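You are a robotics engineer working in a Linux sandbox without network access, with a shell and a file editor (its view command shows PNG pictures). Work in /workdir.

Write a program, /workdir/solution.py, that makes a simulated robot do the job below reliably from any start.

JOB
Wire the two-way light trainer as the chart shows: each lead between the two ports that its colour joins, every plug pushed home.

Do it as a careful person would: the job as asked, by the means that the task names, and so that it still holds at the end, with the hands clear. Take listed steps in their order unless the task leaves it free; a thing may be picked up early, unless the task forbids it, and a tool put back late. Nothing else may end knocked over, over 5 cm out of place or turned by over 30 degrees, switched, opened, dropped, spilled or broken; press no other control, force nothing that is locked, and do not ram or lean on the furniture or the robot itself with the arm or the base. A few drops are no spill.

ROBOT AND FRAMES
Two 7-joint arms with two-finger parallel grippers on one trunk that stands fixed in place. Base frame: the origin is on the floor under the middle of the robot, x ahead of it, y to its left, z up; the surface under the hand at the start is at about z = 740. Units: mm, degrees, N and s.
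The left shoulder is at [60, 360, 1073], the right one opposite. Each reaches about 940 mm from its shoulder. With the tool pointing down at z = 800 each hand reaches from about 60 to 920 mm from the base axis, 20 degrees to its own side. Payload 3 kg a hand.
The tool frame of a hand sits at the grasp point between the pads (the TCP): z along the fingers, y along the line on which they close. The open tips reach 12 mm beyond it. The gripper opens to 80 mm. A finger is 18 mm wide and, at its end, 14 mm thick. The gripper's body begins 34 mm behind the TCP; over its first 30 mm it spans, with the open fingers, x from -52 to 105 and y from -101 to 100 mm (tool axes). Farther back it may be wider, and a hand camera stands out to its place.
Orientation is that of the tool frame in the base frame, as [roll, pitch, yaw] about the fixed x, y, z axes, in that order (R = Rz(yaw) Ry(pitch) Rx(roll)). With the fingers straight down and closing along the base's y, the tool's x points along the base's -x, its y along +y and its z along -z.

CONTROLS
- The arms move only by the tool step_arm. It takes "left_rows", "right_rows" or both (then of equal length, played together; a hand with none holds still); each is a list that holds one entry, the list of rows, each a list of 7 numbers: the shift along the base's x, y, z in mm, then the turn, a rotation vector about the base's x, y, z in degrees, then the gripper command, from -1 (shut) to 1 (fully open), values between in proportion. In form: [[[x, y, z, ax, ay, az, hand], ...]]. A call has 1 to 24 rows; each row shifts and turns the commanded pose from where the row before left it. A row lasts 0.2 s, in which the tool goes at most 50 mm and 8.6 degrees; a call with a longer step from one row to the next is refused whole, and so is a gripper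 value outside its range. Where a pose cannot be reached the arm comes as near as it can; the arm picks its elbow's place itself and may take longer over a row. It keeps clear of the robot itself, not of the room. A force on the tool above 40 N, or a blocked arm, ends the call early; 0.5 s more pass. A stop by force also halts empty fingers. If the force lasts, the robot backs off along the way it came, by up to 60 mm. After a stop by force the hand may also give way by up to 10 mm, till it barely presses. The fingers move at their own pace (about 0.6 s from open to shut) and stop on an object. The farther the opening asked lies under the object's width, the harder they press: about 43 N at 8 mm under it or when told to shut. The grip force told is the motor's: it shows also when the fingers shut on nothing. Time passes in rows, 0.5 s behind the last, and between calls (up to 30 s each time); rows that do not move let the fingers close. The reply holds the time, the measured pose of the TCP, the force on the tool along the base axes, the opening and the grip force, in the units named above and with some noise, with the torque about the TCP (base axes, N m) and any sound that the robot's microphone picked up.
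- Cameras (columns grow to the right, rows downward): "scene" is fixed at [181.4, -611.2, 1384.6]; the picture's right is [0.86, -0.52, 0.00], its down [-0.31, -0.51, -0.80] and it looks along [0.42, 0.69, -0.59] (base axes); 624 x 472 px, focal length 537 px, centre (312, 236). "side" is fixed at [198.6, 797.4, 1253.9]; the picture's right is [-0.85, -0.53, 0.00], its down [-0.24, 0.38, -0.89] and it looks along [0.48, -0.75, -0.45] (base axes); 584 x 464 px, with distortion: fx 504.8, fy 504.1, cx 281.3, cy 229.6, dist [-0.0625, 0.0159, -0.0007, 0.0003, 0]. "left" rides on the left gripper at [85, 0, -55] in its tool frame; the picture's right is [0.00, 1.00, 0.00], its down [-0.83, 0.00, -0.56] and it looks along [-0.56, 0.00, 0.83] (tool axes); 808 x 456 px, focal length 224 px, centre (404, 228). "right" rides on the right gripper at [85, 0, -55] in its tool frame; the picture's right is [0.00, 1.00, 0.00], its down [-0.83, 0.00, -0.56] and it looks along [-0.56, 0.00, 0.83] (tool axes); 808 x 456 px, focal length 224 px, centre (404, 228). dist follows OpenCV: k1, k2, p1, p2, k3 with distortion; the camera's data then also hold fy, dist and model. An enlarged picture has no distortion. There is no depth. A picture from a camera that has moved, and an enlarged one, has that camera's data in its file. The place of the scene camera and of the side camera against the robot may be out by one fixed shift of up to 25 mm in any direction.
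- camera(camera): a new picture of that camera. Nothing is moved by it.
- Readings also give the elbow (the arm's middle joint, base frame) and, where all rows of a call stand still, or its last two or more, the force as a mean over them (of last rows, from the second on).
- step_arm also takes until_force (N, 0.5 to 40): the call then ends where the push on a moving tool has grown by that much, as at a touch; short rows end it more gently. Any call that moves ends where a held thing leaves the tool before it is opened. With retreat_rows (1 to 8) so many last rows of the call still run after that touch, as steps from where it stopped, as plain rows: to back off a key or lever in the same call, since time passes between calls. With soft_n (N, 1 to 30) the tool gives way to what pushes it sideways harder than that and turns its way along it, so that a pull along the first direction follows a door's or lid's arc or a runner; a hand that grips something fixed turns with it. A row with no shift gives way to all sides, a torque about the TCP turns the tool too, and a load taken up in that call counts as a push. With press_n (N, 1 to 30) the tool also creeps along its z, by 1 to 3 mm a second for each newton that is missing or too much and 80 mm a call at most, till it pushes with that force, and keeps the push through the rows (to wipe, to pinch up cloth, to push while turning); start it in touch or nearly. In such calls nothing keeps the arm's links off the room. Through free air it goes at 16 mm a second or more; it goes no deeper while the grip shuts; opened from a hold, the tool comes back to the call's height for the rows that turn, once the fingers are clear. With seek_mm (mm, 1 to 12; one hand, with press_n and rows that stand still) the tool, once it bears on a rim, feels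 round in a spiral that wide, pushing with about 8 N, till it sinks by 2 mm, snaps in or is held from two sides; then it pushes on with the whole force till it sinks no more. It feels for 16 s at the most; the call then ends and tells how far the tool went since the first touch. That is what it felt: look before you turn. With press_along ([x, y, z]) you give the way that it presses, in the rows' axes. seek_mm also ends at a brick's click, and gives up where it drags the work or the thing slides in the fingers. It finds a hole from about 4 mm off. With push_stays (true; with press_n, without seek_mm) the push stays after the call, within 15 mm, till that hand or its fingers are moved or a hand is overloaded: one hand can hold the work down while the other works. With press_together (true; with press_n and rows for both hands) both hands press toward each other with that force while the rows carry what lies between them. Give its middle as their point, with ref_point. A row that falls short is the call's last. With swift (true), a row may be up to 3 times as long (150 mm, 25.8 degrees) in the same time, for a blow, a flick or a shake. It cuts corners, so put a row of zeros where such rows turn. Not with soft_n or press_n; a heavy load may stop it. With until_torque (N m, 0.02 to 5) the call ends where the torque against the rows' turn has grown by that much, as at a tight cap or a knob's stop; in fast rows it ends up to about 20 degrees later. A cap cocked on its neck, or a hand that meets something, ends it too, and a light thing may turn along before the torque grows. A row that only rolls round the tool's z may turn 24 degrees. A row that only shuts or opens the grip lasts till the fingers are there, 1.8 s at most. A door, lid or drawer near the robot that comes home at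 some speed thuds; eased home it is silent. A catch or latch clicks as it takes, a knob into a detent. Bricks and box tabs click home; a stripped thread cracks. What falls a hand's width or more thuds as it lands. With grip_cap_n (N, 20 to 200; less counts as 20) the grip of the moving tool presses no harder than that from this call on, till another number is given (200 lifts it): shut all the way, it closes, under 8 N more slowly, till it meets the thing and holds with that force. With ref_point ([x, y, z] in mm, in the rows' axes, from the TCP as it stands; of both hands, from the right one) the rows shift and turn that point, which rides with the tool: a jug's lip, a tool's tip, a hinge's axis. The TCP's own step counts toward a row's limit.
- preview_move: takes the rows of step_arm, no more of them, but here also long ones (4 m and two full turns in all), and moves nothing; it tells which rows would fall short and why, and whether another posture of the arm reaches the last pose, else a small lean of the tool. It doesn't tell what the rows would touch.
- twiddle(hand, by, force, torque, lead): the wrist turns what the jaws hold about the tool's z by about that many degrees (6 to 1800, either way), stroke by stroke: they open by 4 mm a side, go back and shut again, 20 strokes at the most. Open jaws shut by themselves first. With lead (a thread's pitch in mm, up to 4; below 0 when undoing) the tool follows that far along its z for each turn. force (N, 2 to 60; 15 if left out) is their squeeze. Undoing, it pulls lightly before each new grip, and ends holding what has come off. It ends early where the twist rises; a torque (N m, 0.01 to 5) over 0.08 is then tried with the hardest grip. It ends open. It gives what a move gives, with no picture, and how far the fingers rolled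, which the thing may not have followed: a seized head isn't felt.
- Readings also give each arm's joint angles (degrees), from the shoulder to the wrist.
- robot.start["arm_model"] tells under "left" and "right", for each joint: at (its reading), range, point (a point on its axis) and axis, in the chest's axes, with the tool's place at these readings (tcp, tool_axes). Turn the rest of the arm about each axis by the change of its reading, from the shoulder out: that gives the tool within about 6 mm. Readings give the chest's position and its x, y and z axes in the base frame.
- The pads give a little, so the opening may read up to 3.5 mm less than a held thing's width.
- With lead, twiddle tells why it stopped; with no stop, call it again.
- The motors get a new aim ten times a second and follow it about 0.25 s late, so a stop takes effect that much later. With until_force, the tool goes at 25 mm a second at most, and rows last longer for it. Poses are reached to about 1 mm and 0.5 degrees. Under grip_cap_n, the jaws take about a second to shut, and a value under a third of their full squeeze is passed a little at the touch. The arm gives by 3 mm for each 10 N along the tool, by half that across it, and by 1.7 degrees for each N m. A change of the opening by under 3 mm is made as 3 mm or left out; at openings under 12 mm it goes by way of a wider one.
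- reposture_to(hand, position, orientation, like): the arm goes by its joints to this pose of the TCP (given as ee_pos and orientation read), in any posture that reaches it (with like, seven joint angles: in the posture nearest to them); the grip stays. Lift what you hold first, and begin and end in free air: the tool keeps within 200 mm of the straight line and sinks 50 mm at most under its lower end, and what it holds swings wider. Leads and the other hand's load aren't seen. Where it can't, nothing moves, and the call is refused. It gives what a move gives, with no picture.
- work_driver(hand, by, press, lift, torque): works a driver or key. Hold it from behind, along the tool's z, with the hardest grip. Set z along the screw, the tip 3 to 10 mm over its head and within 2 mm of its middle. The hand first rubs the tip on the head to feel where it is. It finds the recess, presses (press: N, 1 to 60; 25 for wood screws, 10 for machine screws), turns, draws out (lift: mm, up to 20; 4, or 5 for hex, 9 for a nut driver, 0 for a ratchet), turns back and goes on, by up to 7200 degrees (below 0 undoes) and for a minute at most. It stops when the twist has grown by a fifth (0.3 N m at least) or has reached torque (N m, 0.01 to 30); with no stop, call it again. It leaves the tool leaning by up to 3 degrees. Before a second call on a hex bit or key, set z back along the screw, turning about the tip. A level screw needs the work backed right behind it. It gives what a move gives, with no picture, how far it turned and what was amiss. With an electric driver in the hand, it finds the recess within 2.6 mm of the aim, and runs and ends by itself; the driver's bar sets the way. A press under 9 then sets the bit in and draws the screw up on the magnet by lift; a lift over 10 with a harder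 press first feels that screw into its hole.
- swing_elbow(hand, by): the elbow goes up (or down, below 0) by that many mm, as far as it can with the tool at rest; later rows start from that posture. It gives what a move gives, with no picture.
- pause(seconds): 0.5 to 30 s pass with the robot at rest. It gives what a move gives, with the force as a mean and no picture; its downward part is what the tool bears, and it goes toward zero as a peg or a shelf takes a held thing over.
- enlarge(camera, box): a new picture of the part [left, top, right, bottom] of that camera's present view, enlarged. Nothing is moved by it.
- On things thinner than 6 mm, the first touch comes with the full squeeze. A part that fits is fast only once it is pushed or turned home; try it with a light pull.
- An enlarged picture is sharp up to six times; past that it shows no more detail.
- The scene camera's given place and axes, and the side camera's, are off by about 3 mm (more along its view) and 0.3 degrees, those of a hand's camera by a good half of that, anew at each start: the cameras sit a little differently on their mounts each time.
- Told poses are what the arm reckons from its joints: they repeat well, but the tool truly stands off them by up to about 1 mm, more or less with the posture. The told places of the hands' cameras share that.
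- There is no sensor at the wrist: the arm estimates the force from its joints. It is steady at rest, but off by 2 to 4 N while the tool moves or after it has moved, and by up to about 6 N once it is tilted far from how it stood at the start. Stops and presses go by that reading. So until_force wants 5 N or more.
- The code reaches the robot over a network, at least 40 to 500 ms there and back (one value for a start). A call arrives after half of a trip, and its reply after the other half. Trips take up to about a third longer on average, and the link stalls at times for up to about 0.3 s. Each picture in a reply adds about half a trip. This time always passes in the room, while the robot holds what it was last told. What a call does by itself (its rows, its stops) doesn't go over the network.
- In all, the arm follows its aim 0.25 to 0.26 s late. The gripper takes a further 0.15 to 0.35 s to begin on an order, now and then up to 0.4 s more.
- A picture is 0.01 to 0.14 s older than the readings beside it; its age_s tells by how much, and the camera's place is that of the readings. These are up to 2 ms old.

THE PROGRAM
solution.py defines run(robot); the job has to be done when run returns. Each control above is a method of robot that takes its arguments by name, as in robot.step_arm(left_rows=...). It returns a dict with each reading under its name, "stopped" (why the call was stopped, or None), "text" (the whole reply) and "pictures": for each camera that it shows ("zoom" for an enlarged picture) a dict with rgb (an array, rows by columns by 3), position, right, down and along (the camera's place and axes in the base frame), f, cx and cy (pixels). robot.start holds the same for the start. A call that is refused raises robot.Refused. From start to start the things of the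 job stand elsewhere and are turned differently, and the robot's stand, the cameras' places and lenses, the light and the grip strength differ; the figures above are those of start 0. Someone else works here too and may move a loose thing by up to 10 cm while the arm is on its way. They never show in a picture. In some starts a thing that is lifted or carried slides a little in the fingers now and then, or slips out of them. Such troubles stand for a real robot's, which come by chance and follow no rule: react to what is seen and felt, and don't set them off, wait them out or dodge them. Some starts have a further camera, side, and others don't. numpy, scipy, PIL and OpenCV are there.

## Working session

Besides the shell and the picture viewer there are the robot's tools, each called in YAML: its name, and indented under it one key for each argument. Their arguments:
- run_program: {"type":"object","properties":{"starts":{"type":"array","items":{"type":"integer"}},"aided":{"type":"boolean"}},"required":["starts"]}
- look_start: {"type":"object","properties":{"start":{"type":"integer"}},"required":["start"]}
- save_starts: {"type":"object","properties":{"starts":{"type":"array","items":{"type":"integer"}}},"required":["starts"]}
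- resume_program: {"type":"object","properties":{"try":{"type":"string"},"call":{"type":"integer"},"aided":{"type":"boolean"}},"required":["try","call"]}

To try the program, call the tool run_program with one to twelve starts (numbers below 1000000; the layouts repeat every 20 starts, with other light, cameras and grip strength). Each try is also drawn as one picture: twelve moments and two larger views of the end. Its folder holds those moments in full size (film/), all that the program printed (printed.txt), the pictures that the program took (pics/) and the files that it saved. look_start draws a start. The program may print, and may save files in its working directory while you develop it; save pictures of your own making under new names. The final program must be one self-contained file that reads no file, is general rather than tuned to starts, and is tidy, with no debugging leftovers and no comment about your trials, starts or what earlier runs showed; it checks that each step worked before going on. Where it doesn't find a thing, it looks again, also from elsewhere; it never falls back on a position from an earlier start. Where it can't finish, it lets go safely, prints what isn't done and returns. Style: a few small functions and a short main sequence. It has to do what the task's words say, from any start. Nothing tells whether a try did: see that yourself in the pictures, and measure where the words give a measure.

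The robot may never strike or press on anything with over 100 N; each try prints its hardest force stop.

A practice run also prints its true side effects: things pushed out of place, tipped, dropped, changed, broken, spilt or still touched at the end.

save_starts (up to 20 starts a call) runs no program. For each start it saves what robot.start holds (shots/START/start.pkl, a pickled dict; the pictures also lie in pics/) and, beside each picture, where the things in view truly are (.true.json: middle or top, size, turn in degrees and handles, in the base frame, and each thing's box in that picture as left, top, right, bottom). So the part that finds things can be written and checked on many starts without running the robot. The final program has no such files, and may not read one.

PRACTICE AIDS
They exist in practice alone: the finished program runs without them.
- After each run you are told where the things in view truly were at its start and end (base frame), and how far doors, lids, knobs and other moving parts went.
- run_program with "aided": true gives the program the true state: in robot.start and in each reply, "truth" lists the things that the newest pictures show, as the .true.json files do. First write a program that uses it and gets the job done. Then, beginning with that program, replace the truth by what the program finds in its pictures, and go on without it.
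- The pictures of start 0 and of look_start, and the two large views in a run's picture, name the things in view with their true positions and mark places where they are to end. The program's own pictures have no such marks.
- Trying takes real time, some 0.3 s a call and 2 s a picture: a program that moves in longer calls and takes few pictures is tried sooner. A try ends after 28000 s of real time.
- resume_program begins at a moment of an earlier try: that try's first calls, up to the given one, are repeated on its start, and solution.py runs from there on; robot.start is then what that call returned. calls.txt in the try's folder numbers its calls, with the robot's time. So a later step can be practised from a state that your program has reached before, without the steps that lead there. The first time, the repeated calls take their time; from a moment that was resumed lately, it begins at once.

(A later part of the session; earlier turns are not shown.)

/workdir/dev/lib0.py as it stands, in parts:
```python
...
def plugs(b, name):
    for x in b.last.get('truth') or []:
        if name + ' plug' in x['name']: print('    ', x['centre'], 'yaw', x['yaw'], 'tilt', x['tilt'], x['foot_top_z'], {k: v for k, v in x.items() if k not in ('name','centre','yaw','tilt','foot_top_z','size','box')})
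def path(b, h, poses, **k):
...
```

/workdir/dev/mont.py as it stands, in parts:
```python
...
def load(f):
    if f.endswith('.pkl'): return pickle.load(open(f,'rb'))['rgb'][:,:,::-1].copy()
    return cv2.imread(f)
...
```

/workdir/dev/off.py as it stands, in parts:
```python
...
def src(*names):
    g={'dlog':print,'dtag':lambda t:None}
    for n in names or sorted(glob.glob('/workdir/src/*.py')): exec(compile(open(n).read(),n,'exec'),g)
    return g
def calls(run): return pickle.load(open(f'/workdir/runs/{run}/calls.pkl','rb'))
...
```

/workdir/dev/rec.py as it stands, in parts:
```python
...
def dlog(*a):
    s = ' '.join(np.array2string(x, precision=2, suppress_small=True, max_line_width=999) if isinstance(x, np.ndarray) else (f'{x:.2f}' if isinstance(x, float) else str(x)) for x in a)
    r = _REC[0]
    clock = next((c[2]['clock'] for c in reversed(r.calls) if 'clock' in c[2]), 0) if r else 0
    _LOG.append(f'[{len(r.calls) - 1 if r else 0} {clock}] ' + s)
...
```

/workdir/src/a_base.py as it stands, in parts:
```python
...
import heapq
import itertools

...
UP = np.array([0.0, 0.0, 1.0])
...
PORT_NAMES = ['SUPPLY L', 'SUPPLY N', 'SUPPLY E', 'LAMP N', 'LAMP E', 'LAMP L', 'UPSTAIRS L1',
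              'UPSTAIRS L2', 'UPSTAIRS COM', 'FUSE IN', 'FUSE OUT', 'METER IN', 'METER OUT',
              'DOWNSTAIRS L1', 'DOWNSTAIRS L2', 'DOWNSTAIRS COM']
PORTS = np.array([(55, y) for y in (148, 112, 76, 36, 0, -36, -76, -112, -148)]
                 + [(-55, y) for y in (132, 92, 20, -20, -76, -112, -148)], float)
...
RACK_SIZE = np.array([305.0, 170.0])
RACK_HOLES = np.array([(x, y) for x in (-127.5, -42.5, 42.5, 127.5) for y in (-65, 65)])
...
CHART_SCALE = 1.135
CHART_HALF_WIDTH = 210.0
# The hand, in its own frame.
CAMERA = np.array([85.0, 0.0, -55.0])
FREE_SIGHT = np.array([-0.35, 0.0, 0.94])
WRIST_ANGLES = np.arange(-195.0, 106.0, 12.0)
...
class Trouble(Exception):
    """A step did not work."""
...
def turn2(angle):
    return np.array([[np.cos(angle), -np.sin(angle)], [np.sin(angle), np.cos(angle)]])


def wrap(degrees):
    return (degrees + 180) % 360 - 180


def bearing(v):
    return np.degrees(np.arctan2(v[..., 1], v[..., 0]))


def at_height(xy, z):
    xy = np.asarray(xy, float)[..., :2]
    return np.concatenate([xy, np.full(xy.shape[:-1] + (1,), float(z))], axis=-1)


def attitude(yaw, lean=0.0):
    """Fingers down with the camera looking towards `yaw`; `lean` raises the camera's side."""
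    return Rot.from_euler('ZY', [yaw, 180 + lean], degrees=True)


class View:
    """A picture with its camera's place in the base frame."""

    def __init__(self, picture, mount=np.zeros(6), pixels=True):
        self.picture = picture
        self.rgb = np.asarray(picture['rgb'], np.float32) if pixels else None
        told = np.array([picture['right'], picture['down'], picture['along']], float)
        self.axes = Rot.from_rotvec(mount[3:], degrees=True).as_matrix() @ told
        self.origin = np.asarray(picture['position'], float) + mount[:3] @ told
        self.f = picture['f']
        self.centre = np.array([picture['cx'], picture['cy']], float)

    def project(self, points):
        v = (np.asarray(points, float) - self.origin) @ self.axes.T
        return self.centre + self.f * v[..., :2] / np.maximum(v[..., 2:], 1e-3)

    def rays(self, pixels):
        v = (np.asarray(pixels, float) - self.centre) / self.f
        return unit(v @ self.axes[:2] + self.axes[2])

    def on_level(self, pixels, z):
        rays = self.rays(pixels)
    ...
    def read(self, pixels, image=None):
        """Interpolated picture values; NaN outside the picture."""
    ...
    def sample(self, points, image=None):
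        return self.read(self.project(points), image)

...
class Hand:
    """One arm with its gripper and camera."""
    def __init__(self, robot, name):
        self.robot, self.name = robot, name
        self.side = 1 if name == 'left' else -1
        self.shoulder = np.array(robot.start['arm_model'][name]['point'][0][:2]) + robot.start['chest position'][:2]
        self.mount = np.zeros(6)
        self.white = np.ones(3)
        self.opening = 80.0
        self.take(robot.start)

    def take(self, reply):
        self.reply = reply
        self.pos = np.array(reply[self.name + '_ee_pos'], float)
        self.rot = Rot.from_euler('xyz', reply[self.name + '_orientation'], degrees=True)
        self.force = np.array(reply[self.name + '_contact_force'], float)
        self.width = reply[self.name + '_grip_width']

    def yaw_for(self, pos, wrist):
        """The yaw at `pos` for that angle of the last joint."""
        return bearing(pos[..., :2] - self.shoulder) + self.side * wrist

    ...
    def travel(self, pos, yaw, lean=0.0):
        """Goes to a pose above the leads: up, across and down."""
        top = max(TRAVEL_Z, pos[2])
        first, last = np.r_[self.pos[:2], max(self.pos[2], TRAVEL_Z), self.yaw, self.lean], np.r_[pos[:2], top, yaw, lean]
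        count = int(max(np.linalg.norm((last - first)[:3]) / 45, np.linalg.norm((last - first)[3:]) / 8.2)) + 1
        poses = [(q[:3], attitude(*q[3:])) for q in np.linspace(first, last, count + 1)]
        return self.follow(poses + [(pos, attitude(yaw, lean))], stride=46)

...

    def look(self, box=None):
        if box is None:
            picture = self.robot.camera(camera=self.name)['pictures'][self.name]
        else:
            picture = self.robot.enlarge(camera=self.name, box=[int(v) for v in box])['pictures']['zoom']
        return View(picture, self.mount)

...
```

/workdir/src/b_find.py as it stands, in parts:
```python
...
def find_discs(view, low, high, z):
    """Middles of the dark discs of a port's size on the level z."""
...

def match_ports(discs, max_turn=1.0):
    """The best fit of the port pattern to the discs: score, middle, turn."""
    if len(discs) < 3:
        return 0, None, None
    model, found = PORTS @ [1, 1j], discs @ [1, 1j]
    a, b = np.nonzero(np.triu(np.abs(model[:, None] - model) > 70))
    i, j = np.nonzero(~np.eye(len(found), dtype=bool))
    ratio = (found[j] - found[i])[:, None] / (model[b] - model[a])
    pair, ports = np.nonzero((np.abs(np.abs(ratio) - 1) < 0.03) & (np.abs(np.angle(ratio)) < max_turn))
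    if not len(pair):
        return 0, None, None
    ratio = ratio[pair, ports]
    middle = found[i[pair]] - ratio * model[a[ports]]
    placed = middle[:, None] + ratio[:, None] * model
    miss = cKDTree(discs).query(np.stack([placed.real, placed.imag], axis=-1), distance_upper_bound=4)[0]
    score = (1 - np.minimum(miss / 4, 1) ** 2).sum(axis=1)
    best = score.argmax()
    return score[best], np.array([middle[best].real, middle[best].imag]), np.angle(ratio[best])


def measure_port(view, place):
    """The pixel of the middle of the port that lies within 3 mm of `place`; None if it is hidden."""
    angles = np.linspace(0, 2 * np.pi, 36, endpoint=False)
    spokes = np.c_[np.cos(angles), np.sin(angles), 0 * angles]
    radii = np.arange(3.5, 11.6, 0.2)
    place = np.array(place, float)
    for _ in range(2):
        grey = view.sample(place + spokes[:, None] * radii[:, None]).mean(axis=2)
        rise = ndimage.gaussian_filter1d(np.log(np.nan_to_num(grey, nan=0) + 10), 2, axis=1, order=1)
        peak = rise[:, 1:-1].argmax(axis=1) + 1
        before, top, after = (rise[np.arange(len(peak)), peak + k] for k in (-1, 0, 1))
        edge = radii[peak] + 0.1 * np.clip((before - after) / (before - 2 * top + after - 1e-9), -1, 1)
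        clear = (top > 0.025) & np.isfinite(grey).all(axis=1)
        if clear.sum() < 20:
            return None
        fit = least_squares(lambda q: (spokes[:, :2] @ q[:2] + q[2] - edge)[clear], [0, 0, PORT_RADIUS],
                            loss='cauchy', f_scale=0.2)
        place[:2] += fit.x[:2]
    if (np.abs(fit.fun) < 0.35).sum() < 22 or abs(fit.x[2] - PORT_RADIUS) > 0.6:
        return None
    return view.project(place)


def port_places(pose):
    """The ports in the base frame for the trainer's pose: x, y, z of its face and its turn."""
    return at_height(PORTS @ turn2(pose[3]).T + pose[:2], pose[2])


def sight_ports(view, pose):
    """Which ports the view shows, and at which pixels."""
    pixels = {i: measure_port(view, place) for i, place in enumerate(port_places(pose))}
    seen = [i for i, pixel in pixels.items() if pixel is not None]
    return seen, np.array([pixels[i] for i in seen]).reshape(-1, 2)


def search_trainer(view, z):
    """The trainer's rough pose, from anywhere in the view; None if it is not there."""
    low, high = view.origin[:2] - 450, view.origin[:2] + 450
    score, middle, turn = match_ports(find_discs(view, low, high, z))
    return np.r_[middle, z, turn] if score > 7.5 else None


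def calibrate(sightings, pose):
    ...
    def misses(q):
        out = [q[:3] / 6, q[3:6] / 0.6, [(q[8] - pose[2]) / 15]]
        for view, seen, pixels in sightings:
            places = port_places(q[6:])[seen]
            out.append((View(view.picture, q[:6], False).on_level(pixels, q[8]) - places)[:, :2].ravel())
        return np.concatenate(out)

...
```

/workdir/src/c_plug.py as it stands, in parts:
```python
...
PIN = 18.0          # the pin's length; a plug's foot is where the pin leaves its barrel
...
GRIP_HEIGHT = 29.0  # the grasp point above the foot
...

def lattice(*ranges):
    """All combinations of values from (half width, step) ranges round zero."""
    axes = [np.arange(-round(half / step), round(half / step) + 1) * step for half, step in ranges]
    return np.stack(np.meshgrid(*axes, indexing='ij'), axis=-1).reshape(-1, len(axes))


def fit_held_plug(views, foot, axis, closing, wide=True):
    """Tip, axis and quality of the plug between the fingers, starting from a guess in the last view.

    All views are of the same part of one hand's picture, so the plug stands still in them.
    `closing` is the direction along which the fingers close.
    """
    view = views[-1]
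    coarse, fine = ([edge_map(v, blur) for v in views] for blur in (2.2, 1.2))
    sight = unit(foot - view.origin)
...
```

```bash
cd /workdir && cat > tmp/t.py <<'E'
import sys,time,json; sys.path.insert(0,'dev')
from off import *
from scipy.spatial.transform import Rotation as Rot
for s in range(0,20,2):
    d=pickle.load(open(f'shots/{s}/start.pkl','rb')); o=[]
    for h in('left','right'):
        p=d['pictures'][h]; R=Rot.from_euler('xyz',d[h+'_orientation'],degrees=True).inv()
        o+=[R.apply(np.array(p['position'])-d[h+'_ee_pos']),R.apply(p['along']),p['f'],p['rgb'].shape[:2],'dist' in p]
    print(s,*o)
E
python3 tmp/t.py; python3 - <<'E'
import pickle
C=pickle.load(open('/workdir/runs/007_start0/calls.pkl','rb'))
for c in C:
    if c[0]=='enlarge' : print(c[1],{k:v for k,v in c[2]['pictures']['zoom'].items() if k in('f','cx','cy')},c[2]['text'][:300]); break
for c in C:
    if c[0]=='step_arm' and 'until_force' in c[1]: print(c[2]['text'][:1500]); print(list(c[2])); break
E
```

```text
0 [ 84.7   -0.3  -54.65] [-0.56 -0.    0.83] 224.2 (456, 808) False [ 85.2  -1.  -55.2] [-0.56 -0.    0.83] 224.2 (456, 808) False
2 [ 85.9   0.5 -53.5] [-0.56  0.    0.83] 224.2 (456, 808) False [ 84.5   0.4 -55.1] [-0.56  0.    0.83] 224.2 (456, 808) False
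4 [ 85.    -0.46 -54.4 ] [-0.56 -0.    0.83] 224.2 (456, 808) False [ 86.   -0.3 -55.2] [-0.56  0.    0.83] 224.2 (456, 808) False
6 [ 85.51  -0.45 -54.35] [-0.56  0.    0.83] 224.2 (456, 808) False [ 85.9  -0.1 -55.3] [-0.56  0.    0.83] 224.2 (456, 808) False
8 [ 85.3  -0.2 -54.3] [-0.56 -0.    0.83] 224.2 (456, 808) False [ 85.9   0.6 -55.1] [-0.56 -0.    0.83] 224.2 (456, 808) False
10 [ 84.7  -0.3 -54.2] [-0.56 -0.    0.83] 224.2 (456, 808) False [ 85.3   -1.35 -55.3 ] [-0.56 -0.    0.83] 224.2 (456, 808) False
12 [ 85.5   0.2 -54.4] [-0.56  0.    0.83] 224.2 (456, 808) False [ 85.1    1.25 -55.3 ] [-0.56  0.    0.83] 224.2 (456, 808) False
14 [ 84.7  -0.  -54.4] [-0.56  0.    0.83] 224.2 (456, 808) False [ 84.5   -0.75 -55.2 ] [-0.56 -0.    0.83] 224.2 (456, 808) False
16 [ 84.6   0.2 -54.5] [-0.56 -0.    0.83] 224.2 (456, 808) False [ 84.2   -0.7  -55.35] [-0.56  0.    0.83] 224.2 (456, 808) False
18 [ 85.6   0.4 -54.4] [-0.56 -0.    0.83] 224.2 (456, 808) False [ 85.1    1.14 -55.3 ] [-0.56 -0.    0.83] 224.2 (456, 808) False
{'camera': 'right', 'box': [310, 130, 498, 236]} {'f': 963.5, 'cx': 404.0, 'cy': 421.4} 4.30 times; it has an f, cx and cy of its own
clock: 29.6
left_ee_pos: [480.0, 115.9, 894.4]
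left_orientation: [-179.7, 56.1, 90.2]
left_contact_force: [-0.6, -2.2, -0.4]
left_moment: [0.1, -0.27, -0.09]
left_grip_width: 80.0
left_finger_force: 0.1
left_joint angles: [51.7, 11.8, -35.4, 142.3, 89.8, 58.8, -145.7]
left_elbow: [178.1, 287.1, 1368.0]
right_ee_pos: [524.3, -310.9, 790.8]
right_orientation: [-179.7, 0.0, -90.4]
right_contact_force: [-0.5, -0.5, 2.0]
right_moment: [0.09, 0.08, 0.0]
right_grip_width: 10.9
right_finger_force: 43.0
right_joint angles: [6.4, 20.3, -0.3, 142.8, 0.2, 16.6, -83.6]
right_elbow: [246.0, -339.9, 1341.1]
right joints allow a turn about the tool's z of: [250.0, -170.0]
chest position: [-0.1, 0.1, 1073.1]
chest axes: [[1.0, 0.0, 0.0001], [0.0, 1.0, 0.0], [-0.0001, 0.0, 1.0]]
['stopped', 'text', 'clock', 'left_ee_pos', 'left_orientation', 'left_contact_force', 'left_moment', 'left_grip_width', 'left_finger_force', 'left_joint angles', 'left_elbow', 'right_ee_pos', 'right_orientation', 'right_contact_force', 'right_moment', 'right_grip_width', 'right_finger_force', 'right_joint angles', 'right_elbow', "right joints allow a turn about the tool's z of", 'chest position', 'chest axes', 'truth', 'pictures']
```

```bash
cd /workdir && python3 - <<'E'
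a=open('src/a_base.py').read()
i=a.index('    def look(self, box=None):')
a=a[:i]+'''    def look(self, target=None, height=None):
        """A picture; with a target, one enlarged so far that it shows `height` mm there."""
        if target is None:
            return View(self.robot.camera(camera=self.name)['pictures'][self.name], self.mount)
        spot = self.rot.inv().apply(target - self.pos)
        size = np.array(self.eye.rgb.shape[1::-1])
        part = size * min(1.0, self.eye.f * height / np.linalg.norm(spot - self.eye.origin) / size[1])
        corner = np.clip(self.eye.project(spot) - part / 2, 0, size - part)
        box = [int(v) for v in (*corner, *(corner + part))]
        return View(self.robot.enlarge(camera=self.name, box=box)['pictures']['zoom'], self.mount)

    def look_from(self, target, yaw, lean, distance, height=None):
        """Brings `target` into the part of the picture that the fingers leave free, and looks."""
        self.travel(target - attitude(yaw, lean).apply(self.eye.origin + distance * FREE_SIGHT), yaw, lean)
        return self.look() if height is None else self.look(target, height)
'''
a=a.replace('''        self.take(robot.start)

''','''        self.take(robot.start)
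        self.eye = View(robot.start['pictures'][name])  # the camera in the hand's own frame
        self.eye.origin = self.rot.inv().apply(self.eye.origin - self.pos)
        self.eye.axes = self.rot.inv().apply(self.eye.axes)

''',1).replace("CAMERA = np.array([85.0, 0.0, -55.0])\n","")
a=a.replace('''    return Rot.from_euler('ZY', [yaw, 180 + lean], degrees=True)
''','''    return Rot.from_euler('ZY', [yaw, 180 + lean], degrees=True)


def heading(yaw):
    yaw = np.radians(yaw)
    return np.stack([np.cos(yaw), np.sin(yaw), 0 * yaw], axis=-1)


def lattice(*ranges):
    """All combinations of values from (half width, step) ranges round zero."""
    axes = [np.arange(-round(half / step), round(half / step) + 1) * step for half, step in ranges]
    return np.stack(np.meshgrid(*axes, indexing='ij'), axis=-1).reshape(-1, len(axes))


def placed(points, pose):
    """Points of a level thing in the base frame, for its pose: x, y, z of its top and its turn."""
    return at_height(points @ turn2(pose[3]).T + pose[:2], pose[2])


def tint(rgb, white):
    """A colour as three numbers that change little with the light."""
    red, green, blue = np.moveaxis(np.log(150 * rgb / white + 4), -1, 0)
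    return np.stack([red - green, green - blue, 0.6 * np.maximum.reduce([red, green, blue])], axis=-1)
''')
open('src/a_base.py','w').write(a)

b=open('src/b_find.py').read()
i=b.index('def match_ports'); j=b.index('def measure_port')
b=b[:i]+'''def match_ports(spots, scales=(0.97, 1.03), max_turn=1.0, slack=4.0):
    """The best fit of the port pattern to the spots: score, middle, and scale and turn as one number."""
    model, found = PORTS @ [1, 1j], spots @ [1, 1j]
    a, b = np.nonzero(np.triu(np.abs(model[:, None] - model) > 100))
    i, j = np.nonzero(~np.eye(len(found), dtype=bool))
    ratio = (found[j] - found[i])[:, None] / (model[b] - model[a])
    pair, ports = np.nonzero((np.abs(ratio) > scales[0]) & (np.abs(ratio) < scales[1])
                             & (np.abs(np.angle(ratio)) < max_turn))
    if not len(pair):
        return 0, None, None
    ratio = ratio[pair, ports]
    middle = found[i[pair]] - ratio * model[a[ports]]
    laid = middle[:, None] + ratio[:, None] * model
    miss = cKDTree(spots).query(np.stack([laid.real, laid.imag], axis=-1))[0] / np.abs(ratio)[:, None]
    score = (1 - np.minimum(miss / slack, 1) ** 2).sum(axis=1)
    best = score.argmax()
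    return score[best], middle[best], ratio[best]


'''+b[j:]
i=b.index('def port_places'); j=b.index('def sight_ports')
b=b[:i]+b[j:]
b=b.replace('port_places(pose)','placed(PORTS, pose)').replace('port_places(q[6:])','placed(PORTS, q[6:])')
b=b.replace('''    score, middle, turn = match_ports(find_discs(view, low, high, z))
    return np.r_[middle, z, turn] if score > 7.5 else None''','''    score, middle, ratio = match_ports(find_discs(view, low, high, z))
    return np.array([middle.real, middle.imag, z, np.angle(ratio)]) if score > 7.5 else None''')
b+='''

def panel_white(view, pose):
    """The colour that the trainer's face has in this camera."""
    return np.nanmedian(view.sample(placed(lattice((90, 6), (150, 6)), pose)), axis=0)


# ---------------------------------------------------------------- the racks and the chart

def find_rack(view, near):
    """The pose of the wooden rack that lies near that point; None if there is none."""
    warmth = np.log(cv2.GaussianBlur(view.rgb, (0, 0), 1) + 8) @ np.float32([1, 0, -1])
    along = np.linspace(-0.9, 0.9, 10)
    rim = np.array([p for end in (-1, 1) for t in along for p in ((t, end), (end, t))])
    outward = np.trunc(rim)
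    best = np.array([near[0], near[1], 0.0])
    for gap, ranges in ((7, ((130, 6), (100, 6), (0.4, 0.04))), (3, ((6, 1), (6, 1), (0.04, 0.008))),
                        (1.5, ((1.5, 0.25), (1.5, 0.25), (0.008, 0.002)))):
        trials = best + lattice(*ranges)
        steps = 0
        for side in (-1, 1):
            points = (rim * RACK_SIZE / 2 + side * gap * outward) @ [1, 1j]
            points = (trials[:, :2] @ [1, 1j])[:, None] + np.exp(1j * trials[:, 2:]) * points
            steps = steps - side * view.sample(at_height(np.dstack([points.real, points.imag]), near[2]), warmth)
        score = np.clip(np.nan_to_num(steps), -0.2, 0.6).mean(axis=1)
        best = trials[score.argmax()]
    dlog('rack', best, score.max())
    return np.array([best[0], best[1], near[2], best[2]]) if score.max() > 0.2 else None


def plug_colour(view, foot):
    """The colour of the plug that stands with its foot there."""
    points = foot + lattice((2, 2), (2, 2), (10, 2)) + 18 * UP
    return np.nanmedian(view.sample(points), axis=0)


def chart_dots(pose):
    """The chart's dots in the base frame, for the place of their middle and the sheet's three angles."""
    flat = CHART_SCALE * np.c_[0 * PORTS[:, 0], PORTS[:, 1], PORTS[:, 0]]
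    return pose[:3] + Rot.from_euler('ZYX', pose[3:], degrees=True).apply(flat)


def find_chart(view, guess):
    """The chart's pose and the tints of its dots; None unless every dot is seen."""
    pitch = view.f / np.linalg.norm(guess - view.origin) * CHART_SCALE  # pixels for a mm of the trainer
    radius = 6.5 * pitch
    ink = cv2.GaussianBlur(np.log(view.rgb.min(axis=2) + 10), (0, 0), 1)
    ink = cv2.morphologyEx(ink, cv2.MORPH_CLOSE,
                           cv2.getStructuringElement(cv2.MORPH_ELLIPSE, (2 * int(0.6 * radius) + 1,) * 2))
    blob = cv2.GaussianBlur(ink, (0, 0), 1.2 * radius) - cv2.GaussianBlur(ink, (0, 0), 0.6 * radius)
    spots = np.argwhere((blob == ndimage.maximum_filter(blob, int(2 * radius))) & (blob > 0.1)) + 0.5
    score, middle, ratio = match_ports(spots, (0.7 * pitch, 1.4 * pitch), max_turn=0.3, slack=14)
    if score < 11:
        return None
    laid, spots = middle + ratio * (PORTS @ [1, 1j]), spots[:, ::-1]
    pixels, pose = np.c_[laid.imag, laid.real], np.r_[guess, 0, 30, 0]
    for _ in range(2):
        found = spots[cKDTree(spots).query(pixels)[1]]
        pose = least_squares(lambda q: (view.project(chart_dots(q)) - found).ravel(), pose, loss='soft_l1').x
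        pixels = view.project(chart_dots(pose))
    dlog('chart', score, pose, np.abs(pixels - found).max())
    if np.abs(pixels - found).max() > 0.4 * radius:
        return None
    colours = np.median(view.read(pixels[:, None] + lattice((0.4, 0.2), (0.4, 0.2)) * radius), axis=1)
    paper = np.percentile(view.read(pixels[:, None] + lattice((3, 0.5), (3, 0.5)) * radius), 75, axis=1)
    return pose, tint(colours, paper)


def pair_up(tints):
    """Pairs the chart's dots by colour; None if that is in doubt."""
    apart = np.linalg.norm(tints[:, None] - tints, axis=-1) + 99 * np.eye(len(tints))
    mate = apart.argmin(axis=1)
    if (mate[mate] != np.arange(len(mate))).any():
        return None
    return [(dot, int(other)) for dot, other in enumerate(mate) if dot < other]
'''
open('src/b_find.py','w').write(b)
E
cat > src/d_plan.py <<'E'


# ---------------------------------------------------------------- planning a lead's walk

LEANS = np.array([4.0, 12.0, 20.0, -4.0, -11.0])
LEAN_COSTS = np.array([0.0, 0.3, 0.8, 0.3, 0.9])
HULL = np.array([(-52, y, -34) for y in (-50, 50)] + [(x, y, -34) for x in (-35, 35) for y in (-101, 101)]
                + [(108, y, z) for y in (-28, 28) for z in (-34, -75)], float)
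RUN_UP = 40.0     # a standing plug is approached from this far behind
MAX_SPAN = 182.0  # the farthest that a lead's plugs may stand apart
SUPPLY = {port for port, name in enumerate(PORT_NAMES) if name.startswith('SUPPLY')}

Move = namedtuple('Move', 'hand source target anchor pick_yaw place_yaw lean swing')


class Lead:
    """The two ports that a lead is to join, and the holes that its plugs are in."""

    def __init__(self, ports, holes, colour):
        self.ports, self.holes, self.colour = set(ports), set(holes), colour
        self.name = ' - '.join(PORT_NAMES[port] for port in ports)
        self.twist = 0.0


class Bench:
    """What is known of the work.  Its holes are the trainer's ports, then those of the racks."""

    def __init__(self, trainer, racks, chart, leads):
        self.trainer, self.racks, self.chart, self.leads = trainer, racks, chart, leads

    @property
    def holes(self):
        return np.concatenate([placed(PORTS, self.trainer)] + [placed(RACK_HOLES, rack) for rack in self.racks])

    def chart_gap(self, points):
        """How far points lie in front of the chart or beside it."""
        axes = Rot.from_euler('ZYX', self.chart[3:], degrees=True).as_matrix()
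        local = (points - self.chart[:3]) @ axes
        return np.maximum(-local[..., 0], np.abs(local[..., 1]) - CHART_HALF_WIDTH)


def strain(value, easy, limit):
    """A cost that is 0 up to `easy`, 1 at `limit` and infinite beyond it."""
    part = np.maximum((value - easy) / (limit - easy), 0)
    return np.where(part > 1, np.inf, part ** 2)


def gap_to_lines(points, lines):
    """Distances, seen from above, of points from straight lines given by their ends."""
    start, run = lines[:, 0, :2], lines[:, 1, :2] - lines[:, 0, :2]
    offset = points[:, None, :2] - start
    part = np.clip((offset * run).sum(axis=-1) / (run * run).sum(axis=-1), 0, 1)
    return np.linalg.norm(offset - part[..., None] * run, axis=-1)


def pose_costs(bench, hand, points, yaws):
    """For each lean and each pose, what the arm's reach and the chart's nearness cost."""
    angles = np.stack(np.broadcast_arrays(yaws, 180 + LEANS[:, None]), axis=-1)
    axes = Rot.from_euler('ZY', angles.reshape(-1, 2), degrees=True).as_matrix().reshape(len(LEANS), -1, 3, 3)
    reach = np.linalg.norm((points - 210 * axes[..., 2])[..., :2] - hand.shoulder, axis=-1)
    hull = points[:, None] + HULL @ axes.swapaxes(-1, -2)
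    return strain(reach, 750, 795) + strain(bench.chart_gap(hull).min(axis=-1), 25, 5)


def stance_costs(bench, hand, foot, anchor, plugs, run_up):
    """The hand's possible yaws at a hole, their costs for each lean, and the lead's direction at each."""
    yaws = hand.yaw_for(foot, WRIST_ANGLES)
    grasp = np.tile(foot + GRIP_HEIGHT * UP, (len(yaws), 1))
    cost = np.maximum(pose_costs(bench, hand, grasp, yaws),
                      pose_costs(bench, hand, grasp + run_up * (0.75 * UP - heading(yaws)), yaws))
    askew = wrap(bearing(anchor - foot) - yaws)
    cost = cost + 2 * strain(np.abs(askew), 10, 75) + 0.3 * strain(np.abs(WRIST_ANGLES + 45), 125, 151)
    behind, aside = -heading(yaws) @ (plugs - foot).T, np.abs(heading(yaws + 90) @ (plugs - foot).T)
    finger_gap = np.hypot(np.maximum(np.abs(behind) - 10, 0), np.maximum(aside - 26, 0)) - 6
    sight_gap = np.where((behind > 5) & (behind < 85), aside, 99)
    under = (behind > -58) & (behind < 114) & (aside < np.where(behind > 41, 34, 107))
    head_room = 18 + foot[2] - plugs[:, 2] + behind * np.tan(np.radians(LEANS))[:, None, None]
    crowding = (2 * strain(finger_gap, 14, 2) + 2 * strain(sight_gap, 24, -1)
                + strain(np.where(under, head_room, 99), 10, -2))
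    return yaws, cost + crowding.sum(axis=-1), yaws + askew


def route(start, goal, anchor, swing, count):
    """Places of a plug's foot on its way round the other plug, as high as the lead allows."""
    first, last = (np.linalg.norm((end - anchor)[:2]) for end in (start, goal))
    middle = np.interp(abs(swing), [40, 110], [min(first, last), 62])
    time = np.linspace(0, 1, count)
    turned = np.interp(time, [0.1, 0.9], [0, 1])
    radius = np.interp(time, [0, 0.35, 0.65, 1], [first, middle, middle, last])
    points = anchor + radius[:, None] * heading(bearing(start - anchor) + swing * turned)
    slack = np.sqrt(np.maximum(170 ** 2 - radius ** 2, 0))
    least = np.interp(time, [0, 0.2, 1], [start[2], goal[2], goal[2]]) + PIN + 14
    points[:, 2] = np.maximum(anchor[2] + np.minimum(slack, 95), least)
    return points, turned


def plan_move(bench, hand, lead, twist, source, target, anchor, stances):
    """The cheapest way for this hand to take a plug from one hole to another: cost, move."""
    holes = bench.holes
    others = holes[[sorted(other.holes) for other in bench.leads if other is not lead]]
    for hole, run_up in ((source, RUN_UP), (target, 8)):
        if (hand, hole, anchor, run_up) not in stances:
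            stances[hand, hole, anchor, run_up] = stance_costs(bench, hand, holes[hole], holes[anchor],
                                                               others.reshape(-1, 3), run_up)
    pick_yaws, pick_cost, pick_arch = stances[hand, source, anchor, RUN_UP]
    place_yaws, place_cost, place_arch = stances[hand, target, anchor, 8]
    both = pick_cost[:, :, None] + place_cost[:, None, :] + LEAN_COSTS[:, None, None]
    swings = np.round(place_arch - pick_arch[:, None], 3)
    best = (np.inf, None)
    for swing in np.unique(swings[np.isfinite(both).any(axis=0)]):
        points, _ = route(holes[source], holes[target], holes[anchor], swing, 11)
        way = pose_costs(bench, hand, points + GRIP_HEIGHT * UP, bearing(holes[anchor] - points))[:, 2:-2].max(axis=1)
        costs = np.where(swings == swing, both + way[:, None, None], np.inf)
        lean, pick, place = np.unravel_index(costs.argmin(), costs.shape)
        crossing = strain(gap_to_lines(points, others), 35, -1).max(axis=0).sum()
        twisted = abs(twist + swing) * (anchor < len(PORTS))
        cost = costs[lean, pick, place] + crossing + 2 * strain(twisted, 120, 400) + abs(swing) / 400
        if cost < best[0]:
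            best = (cost, Move(hand, source, target, anchor, pick_yaws[pick], place_yaws[place], LEANS[lean], swing))
    return best


def plan_walk(bench, hands, lead, barred=()):
    """The cheapest row of moves that brings a lead to its ports, by way of free ports if need be."""
    holes, stances, done = bench.holes, {}, set()
    free = set(range(len(PORTS))).difference(*(other.holes for other in bench.leads if other is not lead))
    ticket = itertools.count()
    queue = [(0.0, next(ticket), 0.0, frozenset(lead.holes), lead.twist, [])]
    while queue:
        _, _, spent, state, twist, moves = heapq.heappop(queue)
        if state == lead.ports:
            dlog('plan', lead.name, spent)
            return moves
        if state in done:
            continue
        done.add(state)
        for (source, anchor), target in itertools.product(itertools.permutations(state), free - state):
            span = np.linalg.norm((holes[target] - holes[anchor])[:2])
            after = frozenset((anchor, target))
            if not 60 < span < MAX_SPAN or after <= SUPPLY or after in done:
                continue
            cost, move = min((plan_move(bench, hand, lead, twist, source, target, anchor, stances)
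                              for hand in hands), key=lambda option: option[0])
            cost += spent + 4 + 2 * strain(span, 155, MAX_SPAN)
            if np.isfinite(cost):
                heapq.heappush(queue, (cost + 4 * len(lead.ports - after), next(ticket), cost, after,
                                       twist + move.swing * (anchor < len(PORTS)), moves + [move]))
    raise Trouble('no way to its ports was found')


def urgency(bench, lead):
    """Leads with far to go come first, those that will arch over other ports last."""
    holes = bench.holes
    ends = holes[sorted(lead.ports)]
    way = np.linalg.norm(ends[:, None] - holes[sorted(lead.holes)], axis=-1).min()
    return way - 60 * (gap_to_lines(holes[:len(PORTS)], ends[None]) < 15).sum()
E
sed -i 's/^import itertools$/import itertools\nfrom collections import namedtuple/' src/a_base.py
cat > dev/plan_test.py <<'E'
import sys,time,json; sys.path.insert(0,'dev')
from off import *
g=src(); globals().update(g); costs=[]; g['dlog']=lambda *a:costs.append(a[-1])
L=pickle.load(open('dev/layouts.pkl','rb'))
class R: start=pickle.load(open('shots/0/start.pkl','rb'))
hands=[Hand(R,n) for n in('left','right')]
W=dict(red=(10,11),green=(2,4),black=(6,13),brown=(0,9),blue=(1,3),orange=(12,15),purple=(5,8),yellow=(7,14))
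SH='SL SN SE LN LE LL U1 U2 UC FI FO MI MO D1 D2 DC'.split()+['r']*16
for s in map(int,sys.argv[2:]):
    l=L[s]; leads=[Lead(p,(16+2*i,17+2*i),n) for i,(n,p) in enumerate(W.items())]
    b=Bench(l['trainer'],[np.array([l['x0']+127.5,l['yc']+k*300,762,0]) for k in(1,-1)],np.r_[l['chart'][:3],np.degrees(l['chart'][3]),30,0],leads)
    t0=time.time(); out=[]; n=0
    for lead in sorted(leads,key=lambda x:-urgency(b,x)):
        try: M=plan_walk(b,hands,lead)
        except Trouble: out.append(lead.colour+' FAIL'); lead.holes=set(lead.ports); continue
        n+=len(M); lead.holes=set(lead.ports)
        if sys.argv[1]=='v': out.append(f'\n  {lead.colour} {costs[-1]-4*len(M):.1f}: '+' | '.join(f'{m.hand.name[0]} {SH[m.source]}>{SH[m.target]} y{m.pick_yaw:.0f}>{m.place_yaw:.0f} l{m.lean:.0f} s{m.swing:.0f}' for m in M))
        else: out.append(f'{lead.colour[:3]}{len(M)}:{costs[-1]-4*len(M):.1f}')
    print(s,n,f'{time.time()-t0:.0f}s',*out)
E
python3 - <<'E'
c=open('/workdir/src/c_plug.py').read()
i=c.index('def lattice'); j=c.index('def fit_held_plug')
open('/workdir/src/c_plug.py','w').write(c[:i]+c[j:])
E
python3 dev/plan_test.py v 0 12; python3 dev/plan_test.py q $(seq 0 19)
```

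```text
0 19 0s 
  black 2.6: l r>SE y-94>72 l4 s173 | l r>U1 y-105>59 l4 s175 | l SE>D1 y-108>-17 l4 s90 
  blue 4.3: r r>U2 y93>222 l4 s136 | l r>LN y32>-100 l4 s-148 | r U2>SN y78>223 l12 s180 
  yellow 4.5: r r>UC y91>-20 l4 s-119 | r r>D2 y137>-59 l4 s-181 | l UC>U2 y-198>-147 l4 s18 
  red 1.4: l r>FO y-92>83 l4 s199 | l r>MI y-72>64 l4 s149 
  brown 1.1: l r>SL y-94>42 l4 s137 | l r>FI y-141>28 l4 s130 
  green 5.5: l r>SE y-93>60 l4 s201 | l r>LE y-70>53 l4 s147 
  orange 2.0: r r>DC y92>-61 l4 s-140 | r r>MO y129>-65 l4 s-232 
  purple 1.5: r r>UC y91>-68 l4 s-142 | r r>LL y127>227 l4 s130
12 19 1s 
  black 3.0: l r>FI y-90>45 l4 s136 | l r>MO y-124>-230 l4 s-140 | r FI>U1 y-58>152 l4 s243 | r MO>D1 y-32>-0 l4 s27 
  blue 4.6: r r>DC y94>210 l4 s152 | r r>MO y71>-68 l4 s-157 | r DC>LN y90>196 l12 s117 | l MO>SN y22>-74 l-11 s-117 
  red 1.6: l r>FO y-91>-222 l4 s-159 | l r>MI y-68>60 l4 s154 
  yellow 6.9: r r>U2 y35>-54 l-11 s-137 | r r>D2 y165>45 l20 s-138 
  green 5.4: l r>FI y-91>57 l4 s168 | l r>SE y-102>-220 l12 s-110 | r FI>LE y-46>61 l-4 s117 brown FAIL 
  orange 1.5: r r>DC y94>-54 l4 s-151 | r r>MO y118>-68 l4 s-213 
  purple 3.0: r r>UC y95>-57 l4 s-165 | r r>LL y105>-61 l4 s-199
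0 19 0s bla3:2.6 blu3:4.3 yel3:4.5 red2:1.4 bro2:1.1 gre2:5.5 ora2:2.0 pur2:1.5
1 16 0s bla3:1.5 blu3:4.7 yellow FAIL bro2:0.9 red2:2.1 gre2:3.2 ora2:1.7 pur2:2.1
2 19 0s bla3:3.6 blu3:3.7 yel3:6.1 bro2:0.9 red2:1.5 gre2:4.4 ora2:2.0 pur2:1.5
3 18 1s bla3:3.9 blu3:6.5 yel2:3.0 red2:1.6 bro2:2.3 gre2:6.1 ora2:1.6 pur2:2.5
4 19 1s bla3:2.0 blu4:2.4 yel2:1.7 red2:1.4 bro2:1.2 gre2:4.1 pur2:3.3 ora2:1.6
5 19 1s bla3:3.6 blu3:6.1 yel3:4.1 bro2:2.4 red2:1.8 gre2:4.4 ora2:1.6 pur2:2.9
6 19 0s bla3:4.3 blu3:4.5 yel3:5.4 bro2:2.6 red2:1.6 gre2:4.6 ora2:1.7 pur2:1.8
7 19 1s bla3:2.7 blu3:5.4 yel2:3.1 red2:1.1 gre3:3.2 bro2:1.2 ora2:1.8 pur2:1.7
8 20 1s bla3:2.6 blu4:3.6 yel2:2.5 red2:1.2 gre3:4.5 bro2:2.0 ora2:1.7 pur2:1.9
9 19 1s bla3:1.7 blu4:2.5 yel2:2.7 bro2:1.6 red2:2.0 gre2:3.5 pur2:2.8 ora2:1.5
10 19 1s bla3:2.8 blu4:3.4 yel2:2.5 red2:1.4 gre2:5.1 bro2:2.0 ora2:1.5 pur2:2.5
11 20 1s bla3:2.4 blu4:2.6 yel3:3.1 bro2:0.8 red2:1.9 gre2:4.0 ora2:1.6 pur2:1.9
12 19 1s bla4:3.0 blu4:4.6 red2:1.6 yel2:6.9 gre3:5.4 brown FAIL ora2:1.5 pur2:3.0
13 19 0s bla3:3.2 blu3:3.4 yel3:4.3 bro2:0.9 red2:1.6 gre2:4.6 ora2:1.9 pur2:1.5
14 19 0s bla3:3.3 blu4:2.6 yel2:2.4 red2:1.7 bro2:2.4 gre2:4.5 pur2:2.9 ora2:1.4
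15 17 0s bla3:5.4 blu4:2.5 red2:2.4 yel2:2.4 bro2:2.3 green FAIL pur2:3.8 ora2:1.7
16 21 1s bla4:1.6 blu4:2.9 red2:2.2 gre3:2.9 bro2:1.3 yel2:1.8 ora2:1.4 pur2:2.8
17 20 1s bla3:1.7 blu4:2.6 yel3:2.9 bro2:1.1 red2:2.1 gre2:3.0 ora2:1.5 pur2:2.8
18 19 1s bla3:2.7 blu4:2.9 yel2:2.0 red2:1.6 bro2:1.1 gre2:4.7 ora2:1.5 pur2:2.8
19 20 1s bla3:1.8 blu4:2.6 yel3:3.1 bro2:2.3 red2:2.0 gre2:3.1 ora2:1.5 pur2:2.8
```

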